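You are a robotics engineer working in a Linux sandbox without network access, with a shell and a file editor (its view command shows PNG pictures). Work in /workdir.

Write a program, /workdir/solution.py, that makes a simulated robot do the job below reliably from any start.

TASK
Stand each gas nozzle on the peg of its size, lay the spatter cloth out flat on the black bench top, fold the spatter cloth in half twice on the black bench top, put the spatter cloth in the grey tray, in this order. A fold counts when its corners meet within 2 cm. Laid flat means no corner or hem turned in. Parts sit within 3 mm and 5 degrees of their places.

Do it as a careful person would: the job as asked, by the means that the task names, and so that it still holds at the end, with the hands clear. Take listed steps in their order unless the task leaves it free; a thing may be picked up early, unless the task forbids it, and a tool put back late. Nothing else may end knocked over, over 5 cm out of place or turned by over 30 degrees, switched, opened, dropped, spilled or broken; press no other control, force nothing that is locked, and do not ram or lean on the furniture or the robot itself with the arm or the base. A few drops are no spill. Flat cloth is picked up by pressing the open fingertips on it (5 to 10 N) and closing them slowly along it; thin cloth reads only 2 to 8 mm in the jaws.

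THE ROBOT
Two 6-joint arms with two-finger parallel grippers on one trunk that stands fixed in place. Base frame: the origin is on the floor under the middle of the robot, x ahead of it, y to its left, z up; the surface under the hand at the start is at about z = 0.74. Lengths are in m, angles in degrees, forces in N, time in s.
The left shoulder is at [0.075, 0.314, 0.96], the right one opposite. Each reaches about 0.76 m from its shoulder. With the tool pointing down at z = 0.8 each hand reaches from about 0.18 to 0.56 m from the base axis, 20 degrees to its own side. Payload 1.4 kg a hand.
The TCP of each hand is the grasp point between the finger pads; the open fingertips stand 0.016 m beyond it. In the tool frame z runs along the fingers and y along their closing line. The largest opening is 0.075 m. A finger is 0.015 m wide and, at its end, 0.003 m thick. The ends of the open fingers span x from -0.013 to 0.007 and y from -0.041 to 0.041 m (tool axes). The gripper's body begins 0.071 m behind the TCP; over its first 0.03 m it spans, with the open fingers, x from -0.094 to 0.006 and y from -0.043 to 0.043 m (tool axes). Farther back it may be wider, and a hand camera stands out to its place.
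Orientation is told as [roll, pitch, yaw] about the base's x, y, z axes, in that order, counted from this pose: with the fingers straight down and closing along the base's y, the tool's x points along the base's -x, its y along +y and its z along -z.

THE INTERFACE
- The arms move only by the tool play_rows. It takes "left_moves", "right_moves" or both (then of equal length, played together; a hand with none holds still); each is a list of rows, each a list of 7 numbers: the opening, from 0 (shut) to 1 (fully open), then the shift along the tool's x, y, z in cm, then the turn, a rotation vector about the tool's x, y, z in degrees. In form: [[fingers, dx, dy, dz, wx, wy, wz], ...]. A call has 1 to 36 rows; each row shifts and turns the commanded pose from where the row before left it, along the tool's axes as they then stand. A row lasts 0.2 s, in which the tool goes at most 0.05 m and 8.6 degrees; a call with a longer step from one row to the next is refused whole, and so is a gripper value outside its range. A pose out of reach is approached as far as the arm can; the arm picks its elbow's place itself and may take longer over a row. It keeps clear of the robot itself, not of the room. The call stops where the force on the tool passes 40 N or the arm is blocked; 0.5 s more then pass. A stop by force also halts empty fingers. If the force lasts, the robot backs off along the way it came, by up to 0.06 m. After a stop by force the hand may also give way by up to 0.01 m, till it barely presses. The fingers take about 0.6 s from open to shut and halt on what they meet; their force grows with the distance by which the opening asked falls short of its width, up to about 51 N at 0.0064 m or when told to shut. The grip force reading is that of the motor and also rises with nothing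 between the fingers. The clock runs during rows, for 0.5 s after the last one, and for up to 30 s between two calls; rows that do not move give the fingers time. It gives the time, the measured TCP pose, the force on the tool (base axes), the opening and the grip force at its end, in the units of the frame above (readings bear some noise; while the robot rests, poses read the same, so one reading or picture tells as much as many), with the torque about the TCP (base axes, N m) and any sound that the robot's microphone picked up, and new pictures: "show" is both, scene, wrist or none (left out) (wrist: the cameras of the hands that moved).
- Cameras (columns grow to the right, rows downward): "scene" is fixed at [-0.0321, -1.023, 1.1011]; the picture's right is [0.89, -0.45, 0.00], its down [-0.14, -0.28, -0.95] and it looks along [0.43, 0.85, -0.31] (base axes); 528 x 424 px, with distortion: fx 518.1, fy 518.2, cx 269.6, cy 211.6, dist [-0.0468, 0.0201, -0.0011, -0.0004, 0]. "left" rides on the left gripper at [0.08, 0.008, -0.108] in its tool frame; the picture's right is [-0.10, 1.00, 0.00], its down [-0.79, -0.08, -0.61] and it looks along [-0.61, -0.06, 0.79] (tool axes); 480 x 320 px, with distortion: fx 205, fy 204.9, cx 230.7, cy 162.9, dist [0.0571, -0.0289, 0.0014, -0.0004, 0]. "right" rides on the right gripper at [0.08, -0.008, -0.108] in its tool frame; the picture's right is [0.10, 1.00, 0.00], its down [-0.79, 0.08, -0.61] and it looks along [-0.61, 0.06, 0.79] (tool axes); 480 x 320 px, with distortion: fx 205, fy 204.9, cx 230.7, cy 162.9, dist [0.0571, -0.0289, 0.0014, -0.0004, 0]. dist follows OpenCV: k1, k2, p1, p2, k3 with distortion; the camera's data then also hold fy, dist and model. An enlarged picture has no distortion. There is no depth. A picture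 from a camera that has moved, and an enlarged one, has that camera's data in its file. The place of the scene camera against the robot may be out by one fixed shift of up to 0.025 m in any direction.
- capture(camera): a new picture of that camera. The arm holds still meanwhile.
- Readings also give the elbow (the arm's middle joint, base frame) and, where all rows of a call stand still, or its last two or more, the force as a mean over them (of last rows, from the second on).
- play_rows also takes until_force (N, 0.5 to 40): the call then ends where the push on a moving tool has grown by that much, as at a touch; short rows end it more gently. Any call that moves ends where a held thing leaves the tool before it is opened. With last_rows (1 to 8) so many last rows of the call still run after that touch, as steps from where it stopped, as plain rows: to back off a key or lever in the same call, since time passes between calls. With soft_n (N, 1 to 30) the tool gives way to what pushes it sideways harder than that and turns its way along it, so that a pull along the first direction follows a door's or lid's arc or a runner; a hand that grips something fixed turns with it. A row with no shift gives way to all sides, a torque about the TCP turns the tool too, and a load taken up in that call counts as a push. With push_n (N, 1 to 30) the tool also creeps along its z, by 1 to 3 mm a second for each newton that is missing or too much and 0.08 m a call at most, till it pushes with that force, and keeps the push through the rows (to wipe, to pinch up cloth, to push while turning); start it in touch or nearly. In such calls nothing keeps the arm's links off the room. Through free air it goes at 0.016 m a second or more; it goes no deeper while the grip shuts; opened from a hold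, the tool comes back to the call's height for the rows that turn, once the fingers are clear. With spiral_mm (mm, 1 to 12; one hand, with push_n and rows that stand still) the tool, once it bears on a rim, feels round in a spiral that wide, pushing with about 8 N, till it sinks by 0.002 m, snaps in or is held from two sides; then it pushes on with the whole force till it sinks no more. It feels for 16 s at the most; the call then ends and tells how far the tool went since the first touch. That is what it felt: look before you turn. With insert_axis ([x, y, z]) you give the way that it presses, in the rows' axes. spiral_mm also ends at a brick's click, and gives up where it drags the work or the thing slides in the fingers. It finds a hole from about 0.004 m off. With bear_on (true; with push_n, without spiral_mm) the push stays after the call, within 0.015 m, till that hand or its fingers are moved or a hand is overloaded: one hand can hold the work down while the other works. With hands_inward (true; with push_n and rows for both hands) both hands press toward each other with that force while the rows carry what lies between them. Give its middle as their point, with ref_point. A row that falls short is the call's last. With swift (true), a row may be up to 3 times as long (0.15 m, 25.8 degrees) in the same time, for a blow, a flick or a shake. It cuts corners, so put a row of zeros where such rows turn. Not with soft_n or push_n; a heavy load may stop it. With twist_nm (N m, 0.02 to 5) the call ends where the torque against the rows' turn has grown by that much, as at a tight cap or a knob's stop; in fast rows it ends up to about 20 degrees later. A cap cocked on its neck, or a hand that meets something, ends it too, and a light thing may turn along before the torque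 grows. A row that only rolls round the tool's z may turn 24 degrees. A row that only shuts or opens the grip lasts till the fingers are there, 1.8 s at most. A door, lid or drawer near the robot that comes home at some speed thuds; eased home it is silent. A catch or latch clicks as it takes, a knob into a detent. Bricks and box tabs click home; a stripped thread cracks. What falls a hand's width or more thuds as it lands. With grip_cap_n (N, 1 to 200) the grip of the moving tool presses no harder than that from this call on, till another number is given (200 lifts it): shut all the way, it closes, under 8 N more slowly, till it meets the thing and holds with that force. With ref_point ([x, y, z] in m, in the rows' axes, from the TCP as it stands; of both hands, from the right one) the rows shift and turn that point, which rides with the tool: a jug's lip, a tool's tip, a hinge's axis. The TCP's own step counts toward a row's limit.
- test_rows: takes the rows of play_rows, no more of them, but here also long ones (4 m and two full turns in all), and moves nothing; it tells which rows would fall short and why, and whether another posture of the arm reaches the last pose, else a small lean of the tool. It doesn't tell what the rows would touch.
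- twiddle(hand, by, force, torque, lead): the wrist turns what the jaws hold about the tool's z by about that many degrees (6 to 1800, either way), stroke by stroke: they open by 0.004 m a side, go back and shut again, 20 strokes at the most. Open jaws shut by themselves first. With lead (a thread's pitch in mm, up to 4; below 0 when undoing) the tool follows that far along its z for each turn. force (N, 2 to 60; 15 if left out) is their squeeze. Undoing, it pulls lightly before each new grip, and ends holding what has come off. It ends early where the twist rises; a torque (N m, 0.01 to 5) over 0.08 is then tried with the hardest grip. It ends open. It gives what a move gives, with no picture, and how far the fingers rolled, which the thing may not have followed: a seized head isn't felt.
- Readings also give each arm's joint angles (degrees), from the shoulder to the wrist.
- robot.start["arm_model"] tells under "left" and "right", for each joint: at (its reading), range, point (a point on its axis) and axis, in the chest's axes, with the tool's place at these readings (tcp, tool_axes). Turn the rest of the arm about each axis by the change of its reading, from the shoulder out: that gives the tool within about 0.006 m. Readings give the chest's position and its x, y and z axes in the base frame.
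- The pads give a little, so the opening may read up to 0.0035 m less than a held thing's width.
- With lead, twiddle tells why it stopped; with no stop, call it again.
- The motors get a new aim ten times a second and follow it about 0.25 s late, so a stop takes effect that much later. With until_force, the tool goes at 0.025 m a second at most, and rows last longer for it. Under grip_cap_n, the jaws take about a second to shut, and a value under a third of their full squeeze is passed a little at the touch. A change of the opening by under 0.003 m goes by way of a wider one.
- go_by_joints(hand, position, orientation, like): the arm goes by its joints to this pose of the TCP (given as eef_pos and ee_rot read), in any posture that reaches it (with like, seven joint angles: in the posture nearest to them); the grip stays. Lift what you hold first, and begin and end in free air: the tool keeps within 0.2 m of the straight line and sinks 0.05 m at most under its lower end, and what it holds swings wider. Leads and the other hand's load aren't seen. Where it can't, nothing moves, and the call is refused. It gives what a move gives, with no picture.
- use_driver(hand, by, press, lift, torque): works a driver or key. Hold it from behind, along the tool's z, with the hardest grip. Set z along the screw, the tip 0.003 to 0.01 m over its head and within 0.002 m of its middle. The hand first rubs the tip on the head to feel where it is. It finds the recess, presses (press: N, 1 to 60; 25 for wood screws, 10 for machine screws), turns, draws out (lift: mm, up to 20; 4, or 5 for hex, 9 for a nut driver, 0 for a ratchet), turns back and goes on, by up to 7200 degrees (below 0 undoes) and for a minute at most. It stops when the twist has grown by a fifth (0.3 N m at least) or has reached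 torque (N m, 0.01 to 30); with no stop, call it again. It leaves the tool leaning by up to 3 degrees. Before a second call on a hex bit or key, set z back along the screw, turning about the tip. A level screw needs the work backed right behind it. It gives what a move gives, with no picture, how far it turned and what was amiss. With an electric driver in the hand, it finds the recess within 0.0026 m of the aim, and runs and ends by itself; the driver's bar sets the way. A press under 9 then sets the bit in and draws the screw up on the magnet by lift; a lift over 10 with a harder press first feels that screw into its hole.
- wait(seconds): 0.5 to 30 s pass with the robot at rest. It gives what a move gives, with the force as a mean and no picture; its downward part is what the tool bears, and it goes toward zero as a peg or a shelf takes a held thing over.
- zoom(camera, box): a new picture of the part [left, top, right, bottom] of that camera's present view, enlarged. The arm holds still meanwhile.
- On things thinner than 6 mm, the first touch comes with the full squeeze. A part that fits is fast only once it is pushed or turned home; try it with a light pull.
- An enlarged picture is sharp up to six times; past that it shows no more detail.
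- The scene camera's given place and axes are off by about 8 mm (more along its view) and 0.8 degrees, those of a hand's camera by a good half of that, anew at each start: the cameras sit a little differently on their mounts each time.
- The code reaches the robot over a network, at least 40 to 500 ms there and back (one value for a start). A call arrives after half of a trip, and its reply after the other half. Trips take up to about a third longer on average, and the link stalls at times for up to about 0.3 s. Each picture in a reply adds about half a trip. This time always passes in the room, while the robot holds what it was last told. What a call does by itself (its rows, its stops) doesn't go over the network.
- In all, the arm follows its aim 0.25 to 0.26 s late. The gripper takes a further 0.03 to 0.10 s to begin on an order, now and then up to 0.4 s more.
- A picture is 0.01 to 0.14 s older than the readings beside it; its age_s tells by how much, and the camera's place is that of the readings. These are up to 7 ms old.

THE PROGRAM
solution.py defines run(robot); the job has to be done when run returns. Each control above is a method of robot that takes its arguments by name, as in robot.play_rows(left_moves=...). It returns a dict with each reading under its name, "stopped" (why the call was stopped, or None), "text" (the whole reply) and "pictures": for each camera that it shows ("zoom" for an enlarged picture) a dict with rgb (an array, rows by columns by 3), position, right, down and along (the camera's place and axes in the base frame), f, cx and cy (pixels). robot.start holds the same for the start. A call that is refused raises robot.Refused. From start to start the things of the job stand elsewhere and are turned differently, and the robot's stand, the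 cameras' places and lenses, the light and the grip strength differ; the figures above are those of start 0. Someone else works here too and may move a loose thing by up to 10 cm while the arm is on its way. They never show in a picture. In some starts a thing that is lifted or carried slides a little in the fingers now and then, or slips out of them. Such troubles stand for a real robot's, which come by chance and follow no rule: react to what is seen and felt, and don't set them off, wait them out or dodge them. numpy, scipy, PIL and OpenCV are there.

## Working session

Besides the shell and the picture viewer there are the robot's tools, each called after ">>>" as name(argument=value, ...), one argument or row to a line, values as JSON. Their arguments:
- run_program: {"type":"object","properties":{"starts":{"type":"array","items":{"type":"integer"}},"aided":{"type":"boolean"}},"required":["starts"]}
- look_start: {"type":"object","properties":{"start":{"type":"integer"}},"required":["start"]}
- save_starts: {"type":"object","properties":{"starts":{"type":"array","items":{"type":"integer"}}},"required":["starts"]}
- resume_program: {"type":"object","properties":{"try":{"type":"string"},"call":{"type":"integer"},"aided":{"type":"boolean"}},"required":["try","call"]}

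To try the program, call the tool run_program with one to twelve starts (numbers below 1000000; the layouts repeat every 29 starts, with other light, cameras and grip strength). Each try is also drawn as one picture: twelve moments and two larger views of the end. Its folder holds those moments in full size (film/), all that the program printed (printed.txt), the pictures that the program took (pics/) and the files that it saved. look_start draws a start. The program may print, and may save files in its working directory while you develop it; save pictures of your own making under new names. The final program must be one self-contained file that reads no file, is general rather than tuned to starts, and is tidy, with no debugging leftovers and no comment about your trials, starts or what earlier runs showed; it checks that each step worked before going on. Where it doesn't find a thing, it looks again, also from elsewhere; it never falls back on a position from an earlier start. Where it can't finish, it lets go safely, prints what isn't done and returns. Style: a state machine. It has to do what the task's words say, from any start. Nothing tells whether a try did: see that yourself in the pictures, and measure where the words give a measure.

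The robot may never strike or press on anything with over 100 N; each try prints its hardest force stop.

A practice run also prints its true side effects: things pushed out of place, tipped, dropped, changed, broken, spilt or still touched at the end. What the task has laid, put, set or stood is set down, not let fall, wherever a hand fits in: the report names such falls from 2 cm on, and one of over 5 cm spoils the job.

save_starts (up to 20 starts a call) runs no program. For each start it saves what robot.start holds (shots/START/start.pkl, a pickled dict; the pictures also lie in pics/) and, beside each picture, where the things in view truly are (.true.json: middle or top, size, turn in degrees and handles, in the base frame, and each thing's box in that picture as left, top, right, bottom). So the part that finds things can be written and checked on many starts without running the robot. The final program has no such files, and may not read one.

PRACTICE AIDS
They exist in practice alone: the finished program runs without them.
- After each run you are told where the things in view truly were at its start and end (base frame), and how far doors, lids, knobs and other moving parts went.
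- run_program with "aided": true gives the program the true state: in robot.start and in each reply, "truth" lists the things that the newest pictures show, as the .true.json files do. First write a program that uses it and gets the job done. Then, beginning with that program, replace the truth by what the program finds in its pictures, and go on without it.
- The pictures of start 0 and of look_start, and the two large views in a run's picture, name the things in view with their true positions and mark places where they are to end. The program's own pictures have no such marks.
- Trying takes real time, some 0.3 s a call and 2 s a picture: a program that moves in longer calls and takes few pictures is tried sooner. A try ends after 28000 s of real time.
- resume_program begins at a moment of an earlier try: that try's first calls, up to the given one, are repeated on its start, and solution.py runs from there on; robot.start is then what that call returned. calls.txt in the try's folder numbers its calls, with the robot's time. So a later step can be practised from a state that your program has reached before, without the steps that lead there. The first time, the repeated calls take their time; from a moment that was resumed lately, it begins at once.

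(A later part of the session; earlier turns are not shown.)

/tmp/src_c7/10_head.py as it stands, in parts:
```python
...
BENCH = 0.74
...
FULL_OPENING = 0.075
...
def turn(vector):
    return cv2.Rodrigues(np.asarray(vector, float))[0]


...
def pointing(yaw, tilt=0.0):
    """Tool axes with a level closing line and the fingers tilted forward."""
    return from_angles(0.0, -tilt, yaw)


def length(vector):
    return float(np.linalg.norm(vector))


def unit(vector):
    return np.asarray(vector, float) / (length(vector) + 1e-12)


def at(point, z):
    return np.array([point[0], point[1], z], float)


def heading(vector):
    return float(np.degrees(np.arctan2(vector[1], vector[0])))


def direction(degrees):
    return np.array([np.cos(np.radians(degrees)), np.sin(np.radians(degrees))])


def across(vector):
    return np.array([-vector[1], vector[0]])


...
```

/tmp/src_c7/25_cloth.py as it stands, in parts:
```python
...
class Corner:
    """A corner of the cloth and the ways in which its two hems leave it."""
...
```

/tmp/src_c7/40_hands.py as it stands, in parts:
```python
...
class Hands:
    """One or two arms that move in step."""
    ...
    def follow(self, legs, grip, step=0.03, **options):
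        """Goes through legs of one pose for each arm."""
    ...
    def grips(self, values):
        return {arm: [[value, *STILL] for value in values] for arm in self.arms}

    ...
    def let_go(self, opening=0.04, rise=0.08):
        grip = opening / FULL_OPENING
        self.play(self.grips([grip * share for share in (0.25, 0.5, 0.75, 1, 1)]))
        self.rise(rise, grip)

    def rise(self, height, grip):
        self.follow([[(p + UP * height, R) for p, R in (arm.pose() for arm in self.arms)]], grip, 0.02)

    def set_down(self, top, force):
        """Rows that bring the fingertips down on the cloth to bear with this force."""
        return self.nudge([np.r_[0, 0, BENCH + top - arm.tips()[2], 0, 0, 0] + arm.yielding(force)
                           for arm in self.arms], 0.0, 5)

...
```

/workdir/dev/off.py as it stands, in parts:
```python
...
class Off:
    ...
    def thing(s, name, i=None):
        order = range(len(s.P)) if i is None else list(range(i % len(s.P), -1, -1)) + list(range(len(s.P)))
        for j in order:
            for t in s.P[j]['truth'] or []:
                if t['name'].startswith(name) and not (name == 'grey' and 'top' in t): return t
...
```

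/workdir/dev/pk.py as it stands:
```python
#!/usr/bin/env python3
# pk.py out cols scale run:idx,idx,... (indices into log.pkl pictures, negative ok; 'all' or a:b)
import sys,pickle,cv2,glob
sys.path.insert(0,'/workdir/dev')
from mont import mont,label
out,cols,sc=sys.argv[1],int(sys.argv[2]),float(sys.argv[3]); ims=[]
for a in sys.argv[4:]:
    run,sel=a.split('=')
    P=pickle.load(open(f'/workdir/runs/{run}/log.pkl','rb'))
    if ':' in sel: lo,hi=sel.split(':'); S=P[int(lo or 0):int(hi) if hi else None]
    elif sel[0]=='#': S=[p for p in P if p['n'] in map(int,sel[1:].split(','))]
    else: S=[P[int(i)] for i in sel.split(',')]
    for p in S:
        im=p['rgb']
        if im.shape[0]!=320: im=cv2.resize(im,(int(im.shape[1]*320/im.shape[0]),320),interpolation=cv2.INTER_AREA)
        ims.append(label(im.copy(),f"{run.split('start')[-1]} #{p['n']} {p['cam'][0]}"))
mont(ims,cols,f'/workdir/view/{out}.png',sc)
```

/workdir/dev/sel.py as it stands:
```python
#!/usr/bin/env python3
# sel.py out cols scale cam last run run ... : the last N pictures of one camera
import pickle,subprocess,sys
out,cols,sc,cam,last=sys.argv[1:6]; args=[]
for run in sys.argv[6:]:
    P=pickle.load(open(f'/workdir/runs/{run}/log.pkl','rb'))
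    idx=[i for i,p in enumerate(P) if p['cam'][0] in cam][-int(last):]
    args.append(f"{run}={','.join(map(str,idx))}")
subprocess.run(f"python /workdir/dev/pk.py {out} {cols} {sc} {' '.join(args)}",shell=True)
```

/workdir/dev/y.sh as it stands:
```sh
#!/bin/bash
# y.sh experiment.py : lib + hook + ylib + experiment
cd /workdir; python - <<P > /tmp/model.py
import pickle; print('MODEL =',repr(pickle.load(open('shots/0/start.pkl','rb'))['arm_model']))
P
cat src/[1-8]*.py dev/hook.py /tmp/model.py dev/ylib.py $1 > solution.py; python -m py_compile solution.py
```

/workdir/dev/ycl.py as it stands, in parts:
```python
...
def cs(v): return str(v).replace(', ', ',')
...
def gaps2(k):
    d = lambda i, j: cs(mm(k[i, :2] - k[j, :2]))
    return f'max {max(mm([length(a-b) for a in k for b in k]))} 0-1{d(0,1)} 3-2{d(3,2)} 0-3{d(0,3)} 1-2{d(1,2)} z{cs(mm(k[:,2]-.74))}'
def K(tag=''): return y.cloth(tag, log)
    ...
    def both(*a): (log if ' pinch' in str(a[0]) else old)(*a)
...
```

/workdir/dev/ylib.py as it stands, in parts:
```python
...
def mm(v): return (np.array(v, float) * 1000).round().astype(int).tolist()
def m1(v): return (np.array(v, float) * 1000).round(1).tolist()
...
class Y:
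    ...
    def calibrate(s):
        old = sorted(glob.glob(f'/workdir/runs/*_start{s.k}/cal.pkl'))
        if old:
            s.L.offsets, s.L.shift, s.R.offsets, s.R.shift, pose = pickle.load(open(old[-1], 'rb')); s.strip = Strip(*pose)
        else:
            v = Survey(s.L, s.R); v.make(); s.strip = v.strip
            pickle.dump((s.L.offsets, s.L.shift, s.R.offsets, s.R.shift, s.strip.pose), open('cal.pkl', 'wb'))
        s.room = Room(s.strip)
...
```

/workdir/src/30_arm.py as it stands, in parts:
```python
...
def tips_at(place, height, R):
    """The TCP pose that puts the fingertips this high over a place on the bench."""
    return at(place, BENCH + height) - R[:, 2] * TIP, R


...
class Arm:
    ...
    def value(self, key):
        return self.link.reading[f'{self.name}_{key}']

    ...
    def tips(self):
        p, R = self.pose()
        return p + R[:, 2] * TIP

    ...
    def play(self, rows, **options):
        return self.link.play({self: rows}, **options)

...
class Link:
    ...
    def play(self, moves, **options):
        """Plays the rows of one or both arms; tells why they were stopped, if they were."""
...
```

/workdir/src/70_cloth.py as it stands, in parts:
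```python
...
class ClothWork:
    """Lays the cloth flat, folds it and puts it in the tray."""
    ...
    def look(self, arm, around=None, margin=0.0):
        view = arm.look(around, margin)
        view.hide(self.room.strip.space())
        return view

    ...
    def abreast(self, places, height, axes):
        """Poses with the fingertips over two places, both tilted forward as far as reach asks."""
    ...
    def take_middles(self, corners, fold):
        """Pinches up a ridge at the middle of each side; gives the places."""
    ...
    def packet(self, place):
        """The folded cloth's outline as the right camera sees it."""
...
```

View /workdir/view/a.png

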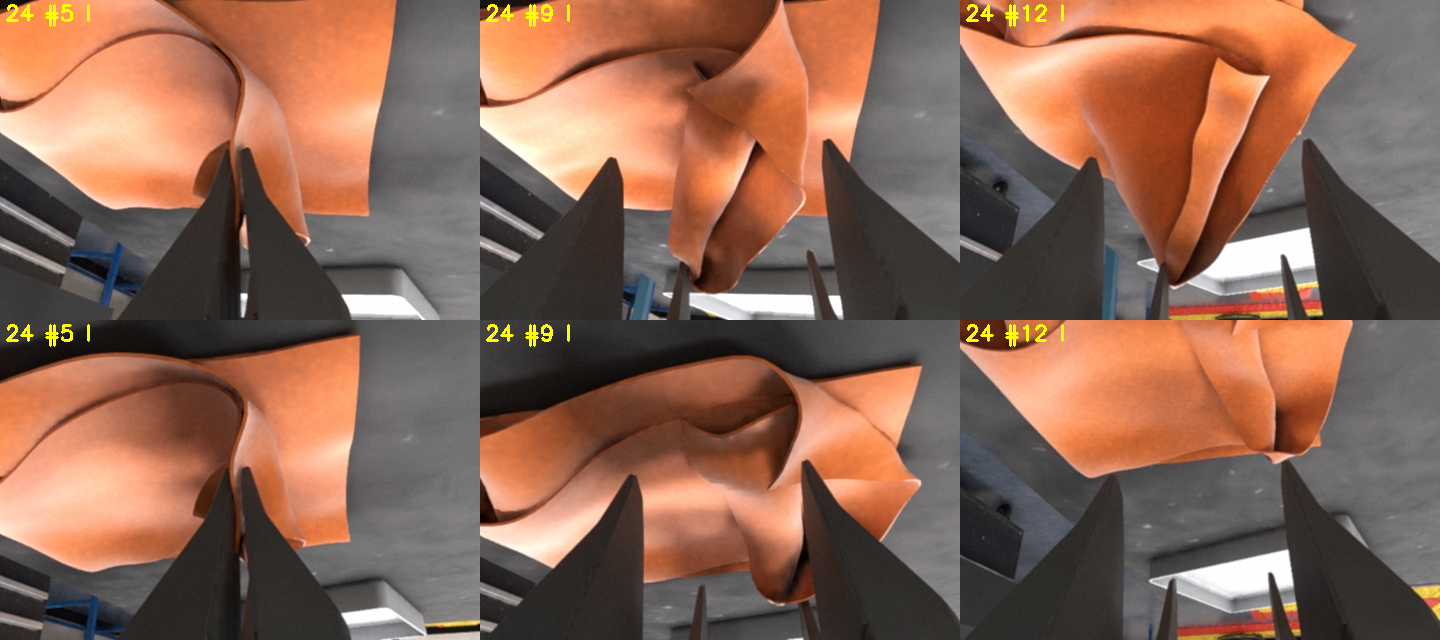

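```bash
cd /workdir; cat > dev/y15.py <<'E'
exec(open('/workdir/dev/ycl.py').read())
def variant(tag, options):
    f = f'/workdir/dev/var_{tag}.txt'; n = int(open(f).read()) if os.path.exists(f) else 0
    open(f, 'w').write(str(n + 1)); both('variant', options[n % len(options)]); return options[n % len(options)]
def go(y):
    y.calibrate(); W = ClothWork(y.L, y.R, y.room); H, arms = W.hands, W.arms
    h, X, xe = variant('y15', [(.115, .56, .25), (.145, .55, .26), (.09, .58, .24)])
    k = K()
    if y.L.width > .03 or y.L.width < .001:
        way = unit((k[1] - k[0])[:2]); left = across(way); p = k[0, :2] + left * .01; q = k[2, :2]
        c = [Corner(p, [-left, way]), Corner(p - left * .18, [left, way]), Corner(q - left * .18, [left, -way]), Corner(q, [-left, -way])]
        W.take_middles(c, W.SECOND_FOLD); both(f'#{y.spy.n} held', W.note)
    for a in arms: a.grip = 0.0
    t0 = [a.tips()[:2] for a in arms]; mid = np.mean(t0, axis=0); span = length(t0[0] - t0[1]); left = unit(t0[0] - t0[1]); way = -across(left)
    axes = [pointing(heading(way) - 90 * a.side, 25) for a in arms]
    def leg(x, z): return W.abreast([mid + way * (x - mid[0]) + left * a.side * span / 2 for a in arms], z, axes)
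    def see(tag): k = K(tag); [a.look() for a in arms]; both(tag, cs(mm(k[:, 0])), cs(mm(k[:, 1])), cs(mm(k[:, 2] - .74))); return k
    H.go([leg(mid[0], .06), leg(X, h)], 0, .02); see('up')
    H.go([leg(X - .1, h)], 0, .02); see('a')
    H.go([leg(X - .18, h)], 0, .02); see('b')
    H.go([leg(xe + .07, h)], 0, .02); see('c')
    H.go([leg(xe + .03, h * .7), leg(xe + .01, h * .35), leg(xe, .014)], 0, .015); both(gaps2(see('down')))
    H.let_go(.025); k = see('end'); both('f2', gaps2(k), mm(y.spy.thing('spatter')['top_z'] - .74))
E
dev/y.sh dev/y15.py; rm -f dev/var_y15.txt
```

```text
(no output)
```

>>> resume_program(
  try="057_start24",
  call=112,
  aided=true,
)

```text
start 24: the program ran to its end; ended at 209 s after 6 calls; force stops 0; side effects: none; picture: runs/062_start24/film.png
truly, at the start (base frame, m): ten millimetre gas nozzle middle [0.445, 0.476, 0.756], turned -54.0 degrees; thirteen millimetre gas nozzle middle [0.465, 0.385, 0.758], turned 42.0 degrees; sixteen millimetre gas nozzle middle [0.304, 0.328, 0.759], turned -142.0 degrees; nineteen millimetre gas nozzle middle [0.616, 0.382, 0.761], turned 107.0 degrees; twenty-two millimetre gas nozzle middle [0.546, 0.419, 0.762], turned 110.0 degrees; twenty-five millimetre gas nozzle middle [0.381, 0.366, 0.763], turned -153.0 degrees; spatter cloth middle [0.501, -0.042, 0.745], its own corners [[0.464, -0.07, 0.744], [0.352, -0.252, 0.741], [0.384, -0.123, 0.742], [0.686, 0.163, 0.765]], 52% lying open; black bench top top [0.6, -0.03, 0.74], turned -90.0 degrees; grey tray top [0.484, -0.429, 0.744], turned -70.0 degrees; grey tray middle [0.484, -0.429, 0.757], turned -70.0 degrees; wide bush middle [0.445, 0.79, 0.757], turned -90.0 degrees
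truly, at the end (base frame, m): ten millimetre gas nozzle middle [0.445, 0.476, 0.756], turned -54.0 degrees; thirteen millimetre gas nozzle middle [0.465, 0.385, 0.758], turned 42.0 degrees; sixteen millimetre gas nozzle middle [0.304, 0.328, 0.759], turned -142.0 degrees; nineteen millimetre gas nozzle middle [0.616, 0.382, 0.761], turned 107.0 degrees; twenty-two millimetre gas nozzle middle [0.546, 0.419, 0.762], turned 110.0 degrees; twenty-five millimetre gas nozzle middle [0.381, 0.366, 0.763], turned -153.0 degrees; spatter cloth middle [0.483, -0.015, 0.743], its own corners [[0.265, 0.084, 0.741], [0.701, 0.039, 0.741], [0.711, 0.044, 0.743], [0.279, 0.095, 0.741]], 53% lying open; black bench top top [0.6, -0.03, 0.74], turned -90.0 degrees; grey tray top [0.484, -0.429, 0.744], turned -70.0 degrees; nozzle leaflet middle [0.811, 0.309, 0.873], turned -92.0 degrees; grey tray middle [0.484, -0.429, 0.757], turned -70.0 degrees
variant (0.115, 0.56, 0.25)
#6 TROUBLE the hands do not get to their places
real 8
```

```bash
cd /workdir; python dev/sel.py a 4 0.9 lr 14 062_start24
```

```text
(no output)
```

View /workdir/view/a.png

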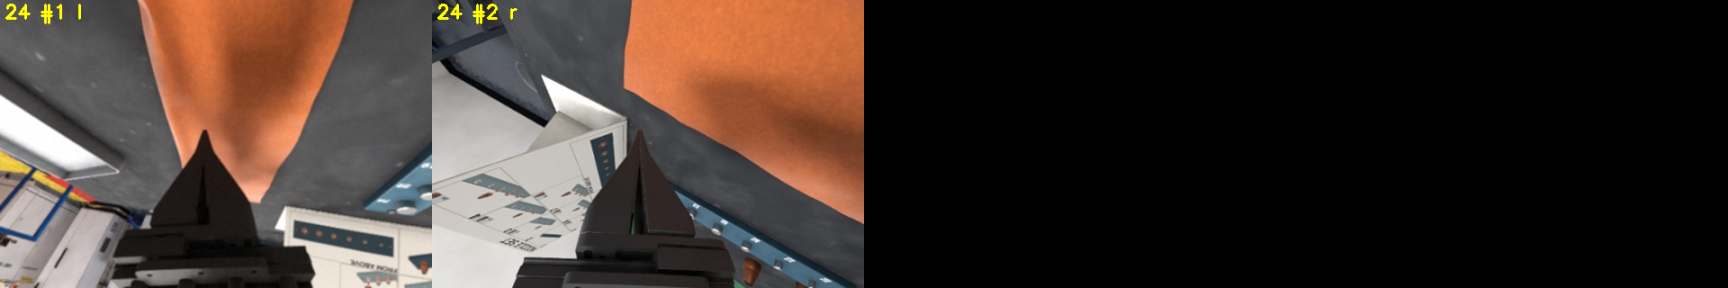

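```bash
cd /workdir; sed -i 's/if y.L.width > .03 or y.L.width < .001:/if y.L.tips()[2] > BENCH + .06:/' dev/y15.py; dev/y.sh dev/y15.py; rm -f dev/var_y15.txt
```

```text
(no output)
```

>>> resume_program(
  try="057_start24",
  call=112,
  aided=true,
)

```text
start 24: the program ran to its end; ended at 209 s after 6 calls; force stops 0; side effects: none; picture: runs/063_start24/film.png
truly, at the start (base frame, m): ten millimetre gas nozzle middle [0.445, 0.476, 0.756], turned -54.0 degrees; thirteen millimetre gas nozzle middle [0.465, 0.385, 0.758], turned 42.0 degrees; sixteen millimetre gas nozzle middle [0.304, 0.328, 0.759], turned -142.0 degrees; nineteen millimetre gas nozzle middle [0.616, 0.382, 0.761], turned 107.0 degrees; twenty-two millimetre gas nozzle middle [0.546, 0.419, 0.762], turned 110.0 degrees; twenty-five millimetre gas nozzle middle [0.381, 0.366, 0.763], turned -153.0 degrees; spatter cloth middle [0.501, -0.042, 0.745], its own corners [[0.464, -0.07, 0.744], [0.352, -0.252, 0.741], [0.384, -0.123, 0.742], [0.686, 0.163, 0.765]], 52% lying open; black bench top top [0.6, -0.03, 0.74], turned -90.0 degrees; grey tray top [0.484, -0.429, 0.744], turned -70.0 degrees; grey tray middle [0.484, -0.429, 0.757], turned -70.0 degrees; wide bush middle [0.445, 0.79, 0.757], turned -90.0 degrees
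truly, at the end (base frame, m): ten millimetre gas nozzle middle [0.445, 0.476, 0.756], turned -54.0 degrees; thirteen millimetre gas nozzle middle [0.465, 0.385, 0.758], turned 42.0 degrees; sixteen millimetre gas nozzle middle [0.304, 0.328, 0.759], turned -142.0 degrees; nineteen millimetre gas nozzle middle [0.616, 0.382, 0.761], turned 107.0 degrees; twenty-two millimetre gas nozzle middle [0.546, 0.419, 0.762], turned 110.0 degrees; twenty-five millimetre gas nozzle middle [0.381, 0.366, 0.763], turned -153.0 degrees; spatter cloth middle [0.483, -0.015, 0.743], its own corners [[0.265, 0.084, 0.741], [0.701, 0.039, 0.741], [0.711, 0.044, 0.743], [0.279, 0.095, 0.741]], 53% lying open; black bench top top [0.6, -0.03, 0.74], turned -90.0 degrees; grey tray top [0.484, -0.429, 0.744], turned -70.0 degrees; nozzle leaflet middle [0.811, 0.309, 0.873], turned -92.0 degrees; grey tray middle [0.484, -0.429, 0.757], turned -70.0 degrees
variant (0.115, 0.56, 0.25)
#6 TROUBLE the hands do not get to their places
real 7
```

```bash
cd /workdir; python dev/sel.py a 4 0.9 lr 14 063_start24
```

```text
(no output)
```

View /workdir/view/a.png

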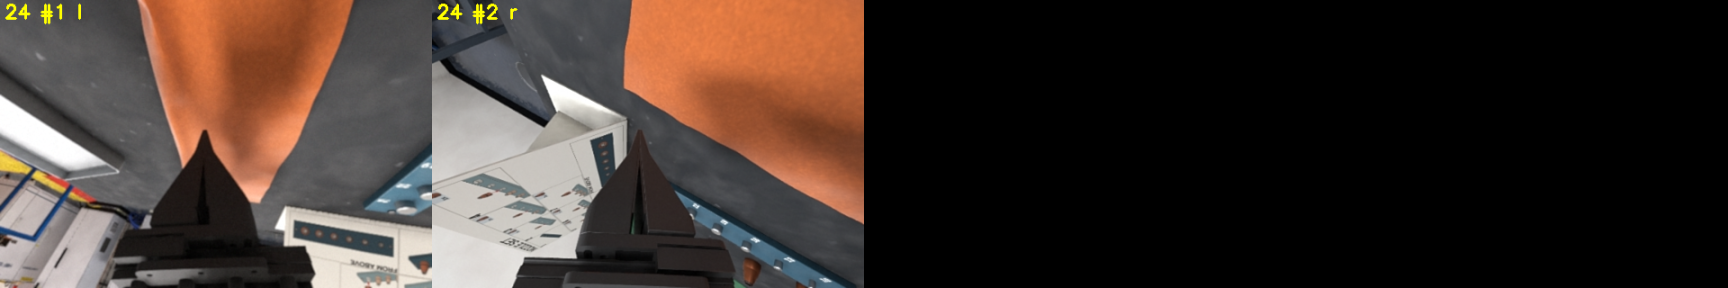

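```bash
cd /workdir; grep "^#4 " runs/063_start24/log.txt | cut -c1-600; sed -i 's/        W.take_middles(c, W.SECOND_FOLD);/        y.R.park(); W.take_middles(c, W.SECOND_FOLD);/' dev/y15.py; dev/y.sh dev/y15.py; rm -f dev/var_y15.txt
```

```text
#4 t=205.9 play_rows {'left_moves': 15, 'right_moves': 15} | l [0.365, -0.0061, 0.8569] [-13.9, -14.1, 1.7] F[0.5, -1.5, 0.3] w0.075 0.0 | r [0.6203, -0.0017, 0.8776] [-32.7, -16.8, 95.0] F[-1.7, -0.5, 0.3] w0.075 0.1 {'left hand out of reach, approached as far as the arm can': 'row 1 (row 1: the arm would meet the other arm; short by 0.008 m and 0.0 degrees)'}
```

>>> resume_program(
  try="057_start24",
  call=112,
  aided=true,
)

```text
start 24: the program ran to its end; ended at 291 s after 55 calls; force stops 0; side effects: none; picture: runs/064_start24/film.png
truly, at the start (base frame, m): ten millimetre gas nozzle middle [0.445, 0.476, 0.756], turned -54.0 degrees; thirteen millimetre gas nozzle middle [0.465, 0.385, 0.758], turned 42.0 degrees; sixteen millimetre gas nozzle middle [0.304, 0.328, 0.759], turned -142.0 degrees; nineteen millimetre gas nozzle middle [0.616, 0.382, 0.761], turned 107.0 degrees; twenty-two millimetre gas nozzle middle [0.546, 0.419, 0.762], turned 110.0 degrees; twenty-five millimetre gas nozzle middle [0.381, 0.366, 0.763], turned -153.0 degrees; spatter cloth middle [0.501, -0.042, 0.745], its own corners [[0.464, -0.07, 0.744], [0.352, -0.252, 0.741], [0.384, -0.123, 0.742], [0.686, 0.163, 0.765]], 52% lying open; black bench top top [0.6, -0.03, 0.74], turned -90.0 degrees; grey tray top [0.484, -0.429, 0.744], turned -70.0 degrees; grey tray middle [0.484, -0.429, 0.757], turned -70.0 degrees; wide bush middle [0.445, 0.79, 0.757], turned -90.0 degrees
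truly, at the end (base frame, m): ten millimetre gas nozzle middle [0.445, 0.476, 0.756], turned -54.0 degrees; thirteen millimetre gas nozzle middle [0.465, 0.385, 0.758], turned 42.0 degrees; sixteen millimetre gas nozzle middle [0.304, 0.328, 0.759], turned -142.0 degrees; nineteen millimetre gas nozzle middle [0.616, 0.382, 0.761], turned 107.0 degrees; twenty-two millimetre gas nozzle middle [0.546, 0.419, 0.762], turned 110.0 degrees; twenty-five millimetre gas nozzle middle [0.381, 0.366, 0.763], turned -153.0 degrees; spatter cloth middle [0.327, -0.001, 0.75], its own corners [[0.309, 0.046, 0.741], [0.462, 0.033, 0.741], [0.461, 0.059, 0.741], [0.339, 0.075, 0.741]], 27% lying open; black bench top top [0.6, -0.03, 0.74], turned -90.0 degrees; grey tray top [0.484, -0.429, 0.744], turned -70.0 degrees
variant (0.115, 0.56, 0.25)
#16 pinch [('l', 11.6)]
#30 pinch [('r', 3.4)]
#30 held [None, 0.008624056424860266]
up [431,651,656,466] [53,33,46,76] [1,2,3,1]
a [442,609,614,481] [48,8,21,65] [1,1,2,1]
b [371,523,526,404] [42,29,45,67] [1,2,2,1]
c [310,465,465,339] [45,38,57,73] [1,2,3,1]
down [309,463,462,339] [46,34,59,75] [1,1,1,1]
max 154 0-1[-154,12] 3-2[-123,16] 0-3[-30,-29] 1-2[1,-25] z[1,1,1,1]
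end [309,462,461,339] [46,33,59,75] [1,1,1,1]
f2 max 154 0-1[-153,13] 3-2[-122,16] 0-3[-30,-29] 1-2[1,-26] z[1,1,1,1] 37
real 173
```

```bash
cd /workdir; python dev/sel.py a 4 0.9 lr 14 064_start24
```

```text
(no output)
```

View /workdir/view/a.png

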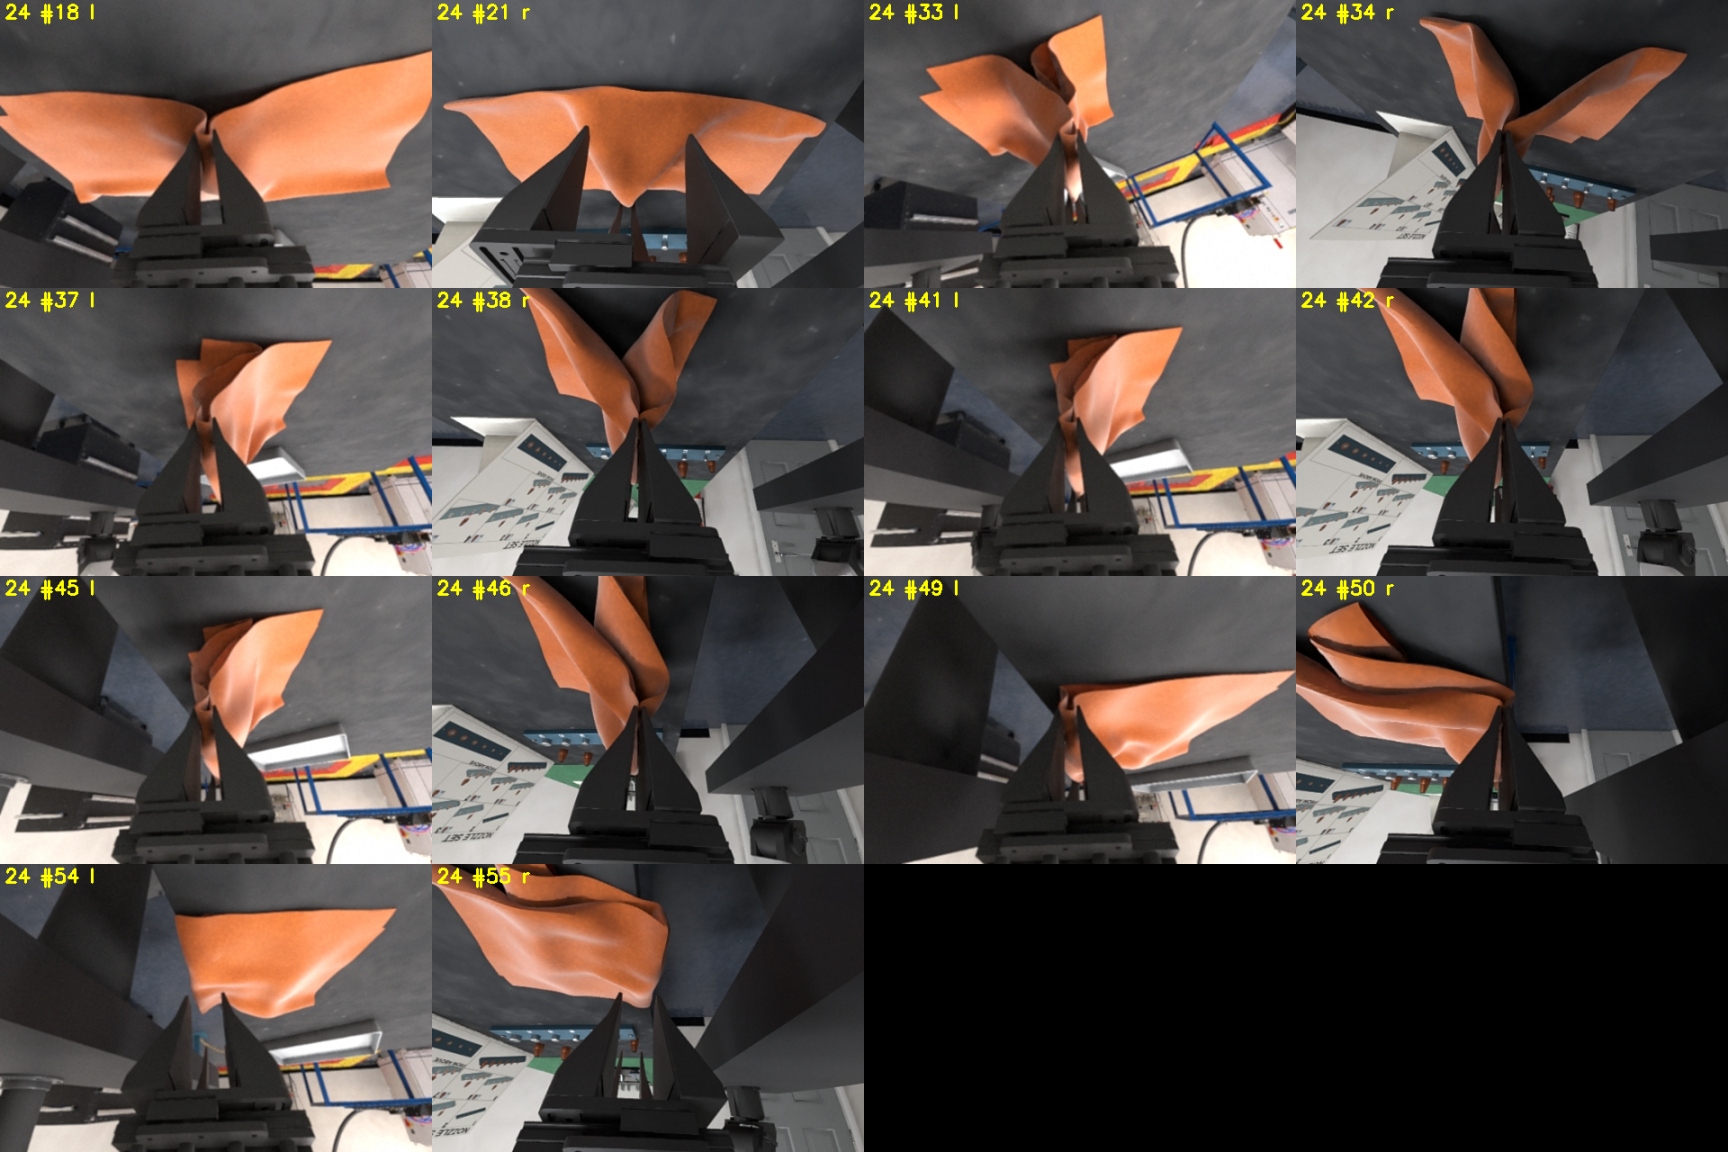

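```bash
cd /workdir; sed -i 's/\[(.115, .56, .25), (.145, .55, .26), (.09, .58, .24)\]/[(.215, .5, .26), (.175, .5, .26)]/' dev/y15.py; python - <<'E'
s=open('/workdir/dev/y15.py').read()
a=s.index("    H.go([leg(mid[0], .06)"); b=s.index("    H.let_go(.025)")
s=s[:a]+"""    H.go([leg(mid[0], .06), leg(mid[0], .15)], 0, .015); see('up')
    H.go([leg(X, h)], 0, .01); see('a')
    H.go([leg(X - .05, .17)], 0, .015); see('b')
    H.go([leg(X - .11, .14)], 0, .015); see('c')
    H.go([leg(xe + .07, .09), leg(xe + .03, .05), leg(xe, .014)], 0, .015); both(gaps2(see('down')))
"""+s[b:]
open('/workdir/dev/y15.py','w').write(s)
E
dev/y.sh dev/y15.py; rm -f dev/var_y15.txt
```

```text
(no output)
```

>>> resume_program(
  try="064_start24",
  call=142,
  aided=true,
)

```text
start 24: the program ran to its end; ended at 295 s after 28 calls; force stops 0; side effects: none; picture: runs/065_start24/film.png
truly, at the start (base frame, m): ten millimetre gas nozzle middle [0.445, 0.476, 0.756], turned -54.0 degrees; thirteen millimetre gas nozzle middle [0.465, 0.385, 0.758], turned 42.0 degrees; sixteen millimetre gas nozzle middle [0.304, 0.328, 0.759], turned -142.0 degrees; nineteen millimetre gas nozzle middle [0.616, 0.382, 0.761], turned 107.0 degrees; twenty-two millimetre gas nozzle middle [0.546, 0.419, 0.762], turned 110.0 degrees; twenty-five millimetre gas nozzle middle [0.381, 0.366, 0.763], turned -153.0 degrees; spatter cloth middle [0.501, -0.042, 0.745], its own corners [[0.464, -0.07, 0.744], [0.352, -0.252, 0.741], [0.384, -0.123, 0.742], [0.686, 0.163, 0.765]], 52% lying open; black bench top top [0.6, -0.03, 0.74], turned -90.0 degrees; grey tray top [0.484, -0.429, 0.744], turned -70.0 degrees; grey tray middle [0.484, -0.429, 0.757], turned -70.0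 degrees; wide bush middle [0.445, 0.79, 0.757], turned -90.0 degrees
truly, at the end (base frame, m): ten millimetre gas nozzle middle [0.445, 0.476, 0.756], turned -54.0 degrees; thirteen millimetre gas nozzle middle [0.465, 0.385, 0.758], turned 42.0 degrees; sixteen millimetre gas nozzle middle [0.304, 0.328, 0.759], turned -142.0 degrees; nineteen millimetre gas nozzle middle [0.616, 0.382, 0.761], turned 107.0 degrees; twenty-two millimetre gas nozzle middle [0.546, 0.419, 0.762], turned 110.0 degrees; twenty-five millimetre gas nozzle middle [0.381, 0.366, 0.763], turned -153.0 degrees; spatter cloth middle [0.353, -0.004, 0.748], its own corners [[0.495, -0.024, 0.741], [0.488, 0.0, 0.75], [0.474, 0.068, 0.741], [0.464, 0.044, 0.741]], 30% lying open; black bench top top [0.6, -0.03, 0.74], turned -90.0 degrees; grey tray top [0.484, -0.429, 0.744], turned -70.0 degrees
variant (0.215, 0.5, 0.26)
up [399,579,585,433] [31,21,35,57] [1,1,1,1]
a [494,526,533,505] [-14,-13,39,27] [1,15,36,21]
b [488,509,490,462] [-17,-18,52,47] [1,1,4,1]
c [490,506,492,466] [-20,-17,44,43] [1,14,1,1]
down [495,488,472,462] [-24,1,68,45] [1,10,1,1]
max 95 0-1[7,-25] 3-2[-10,-23] 0-3[33,-69] 1-2[16,-67] z[1,10,1,1]
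end [495,488,474,464] [-24,0,68,44] [1,10,1,1]
f2 max 94 0-1[7,-24] 3-2[-10,-24] 0-3[31,-68] 1-2[14,-68] z[1,10,1,1] 44
real 255
```

```bash
cd /workdir; python dev/sel.py a 4 0.9 lr 12 065_start24
```

```text
(no output)
```

View /workdir/view/a.png

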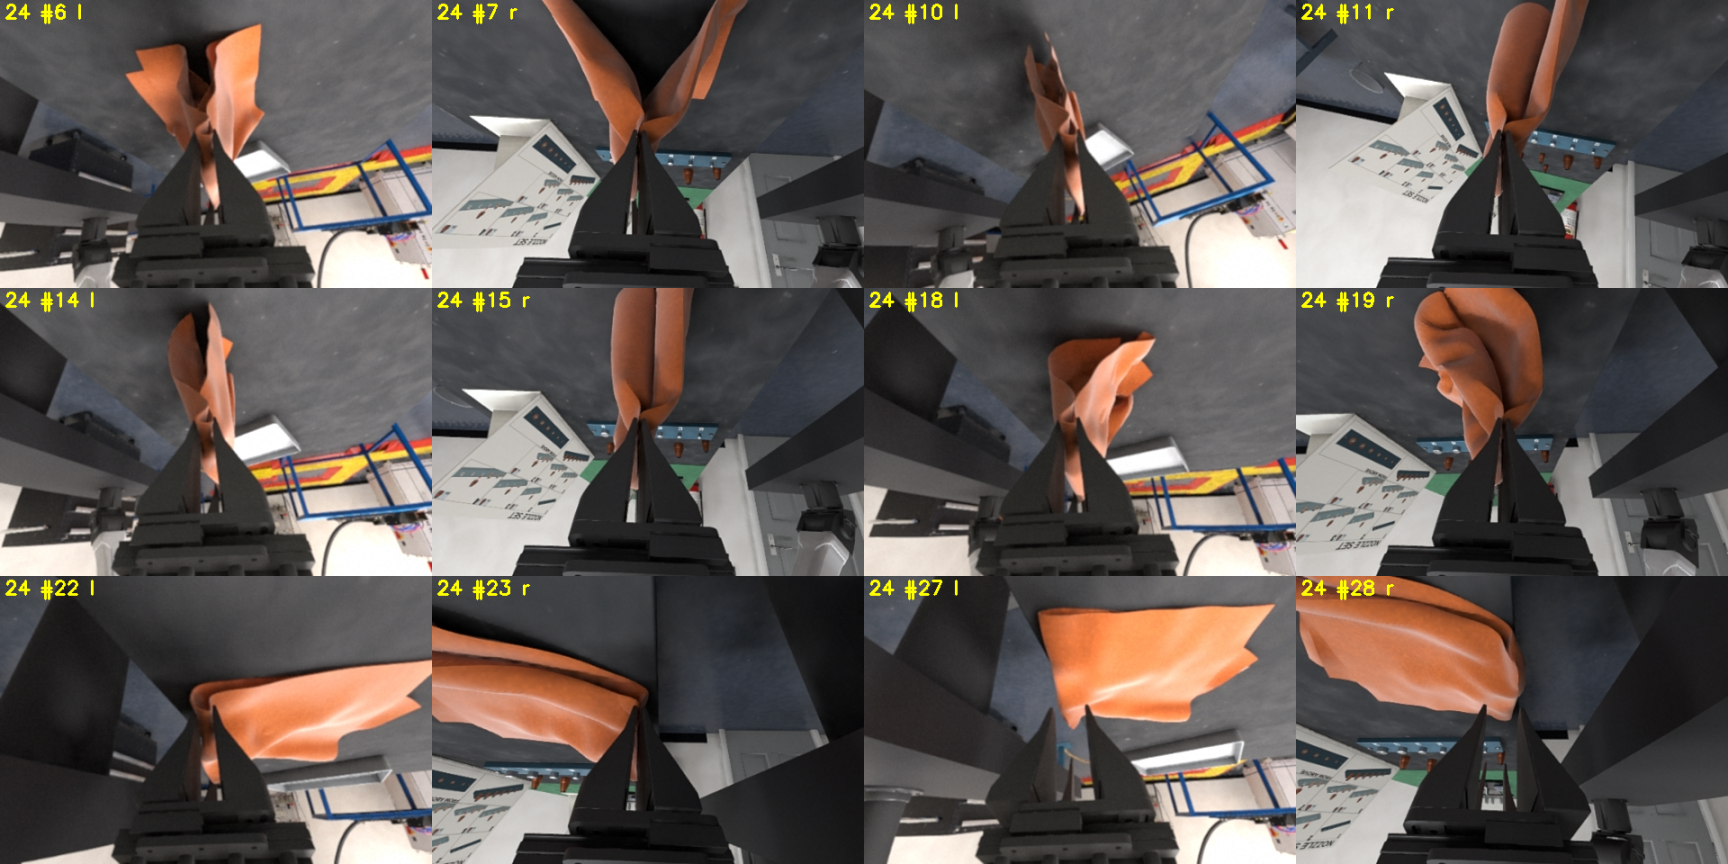

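```bash
cd /workdir; cat > dev/y14.py <<'E'
exec(open('/workdir/dev/ycl.py').read())
def variant(tag, options):
    f = f'/workdir/dev/var_{tag}.txt'; n = int(open(f).read()) if os.path.exists(f) else 0
    open(f, 'w').write(str(n + 1)); both('variant', options[n % len(options)]); return options[n % len(options)]
def go(y):
    gap, h, roll = variant('y14', [(.008, .014, 0), (.014, .009, 0), (.005, .02, 10)])
    y.calibrate(); W = ClothWork(y.L, y.R, y.room); H, arms = W.hands, W.arms; L, R = Hands(y.L), Hands(y.R)
    for a in arms: a.grip = 0.0
    goal = [np.array([.472, .054]), np.array([.462, -.062])]; yaw = -5.8; way = direction(yaw); left = across(way)
    axes = [pointing(yaw - 90 * a.side, 25) for a in arms]
    def leg(d, h, r=0): return [tips_at(p + way * d, h, turn(at(left, 0) * np.radians(r)) @ R) for p, R in zip(goal, axes)]
    def see(tag): k = K(tag); y.L.look([y.L.tips()], .06); return k
    H.go([leg(-.005, .045, 5), leg(0, .02, 10)], 0, .015); both('held', gaps2(see('held')))
    R.play(R.grips([.12, .2, .2])); R.follow([leg(.025, .065, 5)[1:], leg(.025, .09)[1:]], .2, .012)
    pin = goal[0] - way * .115 - left * .01; Rp = pointing(yaw + 90, 35)
    R.follow([[tips_at(pin - left * .1, .09, Rp)], [tips_at(pin, .06, Rp)], [tips_at(pin, .02, Rp)]], 0, .025)
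    R.play(R.set_down(.005, 10), R.grips([0.] * 2)); both('pinned', y.R.value('ft_force')[2], mm(y.R.tips() - at(pin, BENCH)), gaps2(see('pinned')))
    g = gap / FULL_OPENING
    L.follow([leg(0, h, roll)[:1]], 0, .01); L.play(L.grips([g] * 3))
    for d in (.02, .04, .07):
        L.follow([leg(d, h, roll)[:1]], g, .006); both(d, m1(y.L.width), mm(y.L.tips()[2] - BENCH), gaps2(see('pull')))
    L.rise(.08, g); R.rise(.08, 0); k = see('end'); both('f2', gaps2(k), mm(y.spy.thing('spatter')['top_z'] - .74))
    W.packet(k[0, :2] - [.11, .08])
E
dev/y.sh dev/y14.py; rm -f dev/var_y14.txt
```

```text
(no output)
```

>>> resume_program(
  try="059_start24",
  call=146,
  aided=true,
)

```text
start 24: the program ran to its end; ended at 284 s after 31 calls; force stops 0; side effects: none; picture: runs/066_start24/film.png
truly, at the start (base frame, m): ten millimetre gas nozzle middle [0.445, 0.476, 0.756], turned -54.0 degrees; thirteen millimetre gas nozzle middle [0.465, 0.385, 0.758], turned 42.0 degrees; sixteen millimetre gas nozzle middle [0.304, 0.328, 0.759], turned -142.0 degrees; nineteen millimetre gas nozzle middle [0.616, 0.382, 0.761], turned 107.0 degrees; twenty-two millimetre gas nozzle middle [0.546, 0.419, 0.762], turned 110.0 degrees; twenty-five millimetre gas nozzle middle [0.381, 0.366, 0.763], turned -153.0 degrees; spatter cloth middle [0.501, -0.042, 0.745], its own corners [[0.464, -0.07, 0.744], [0.352, -0.252, 0.741], [0.384, -0.123, 0.742], [0.686, 0.163, 0.765]], 52% lying open; black bench top top [0.6, -0.03, 0.74], turned -90.0 degrees; grey tray top [0.484, -0.429, 0.744], turned -70.0 degrees; grey tray middle [0.484, -0.429, 0.757], turned -70.0 degrees; wide bush middle [0.445, 0.79, 0.757], turned -90.0 degrees
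truly, at the end (base frame, m): ten millimetre gas nozzle middle [0.445, 0.476, 0.756], turned -54.0 degrees; thirteen millimetre gas nozzle middle [0.465, 0.385, 0.758], turned 42.0 degrees; sixteen millimetre gas nozzle middle [0.304, 0.328, 0.759], turned -142.0 degrees; nineteen millimetre gas nozzle middle [0.616, 0.382, 0.761], turned 107.0 degrees; twenty-two millimetre gas nozzle middle [0.546, 0.419, 0.762], turned 110.0 degrees; twenty-five millimetre gas nozzle middle [0.381, 0.366, 0.763], turned -153.0 degrees; spatter cloth middle [0.416, -0.014, 0.746], its own corners [[0.499, 0.086, 0.757], [0.488, 0.076, 0.741], [0.497, 0.084, 0.742], [0.511, 0.103, 0.744]], 28% lying open; black bench top top [0.6, -0.03, 0.74], turned -90.0 degrees; grey tray top [0.484, -0.429, 0.744], turned -70.0 degrees; wide bush middle [0.445, 0.79, 0.757], turned -90.0 degrees
variant (0.008, 0.014, 0)
held max 70 0-1[-40,-9] 3-2[-45,-18] 0-3[-5,3] 1-2[-10,-6] z[19,1,3,54]
pinned 15.1 [-3, -5, 3] max 70 0-1[-38,-10] 3-2[-43,-20] 0-3[-5,3] 1-2[-10,-7] z[19,1,3,54]
0.02 8.2 20 max 68 0-1[-24,-16] 3-2[-27,-29] 0-3[-7,6] 1-2[-10,-7] z[19,1,3,58]
0.04 8.2 13 max 51 0-1[-17,-10] 3-2[-9,-22] 0-3[-18,5] 1-2[-10,-7] z[16,1,3,48]
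0.07 8.3 10 max 46 0-1[-17,-6] 3-2[-4,-18] 0-3[-24,6] 1-2[-11,-6] z[17,1,3,45]
f2 max 36 0-1[11,10] 3-2[14,19] 0-3[-12,-17] 1-2[-9,-8] z[17,1,2,4] 33
real 122
```

```bash
cd /workdir; python dev/sel.py a 4 0.9 lr 8 066_start24
```

```text
(no output)
```

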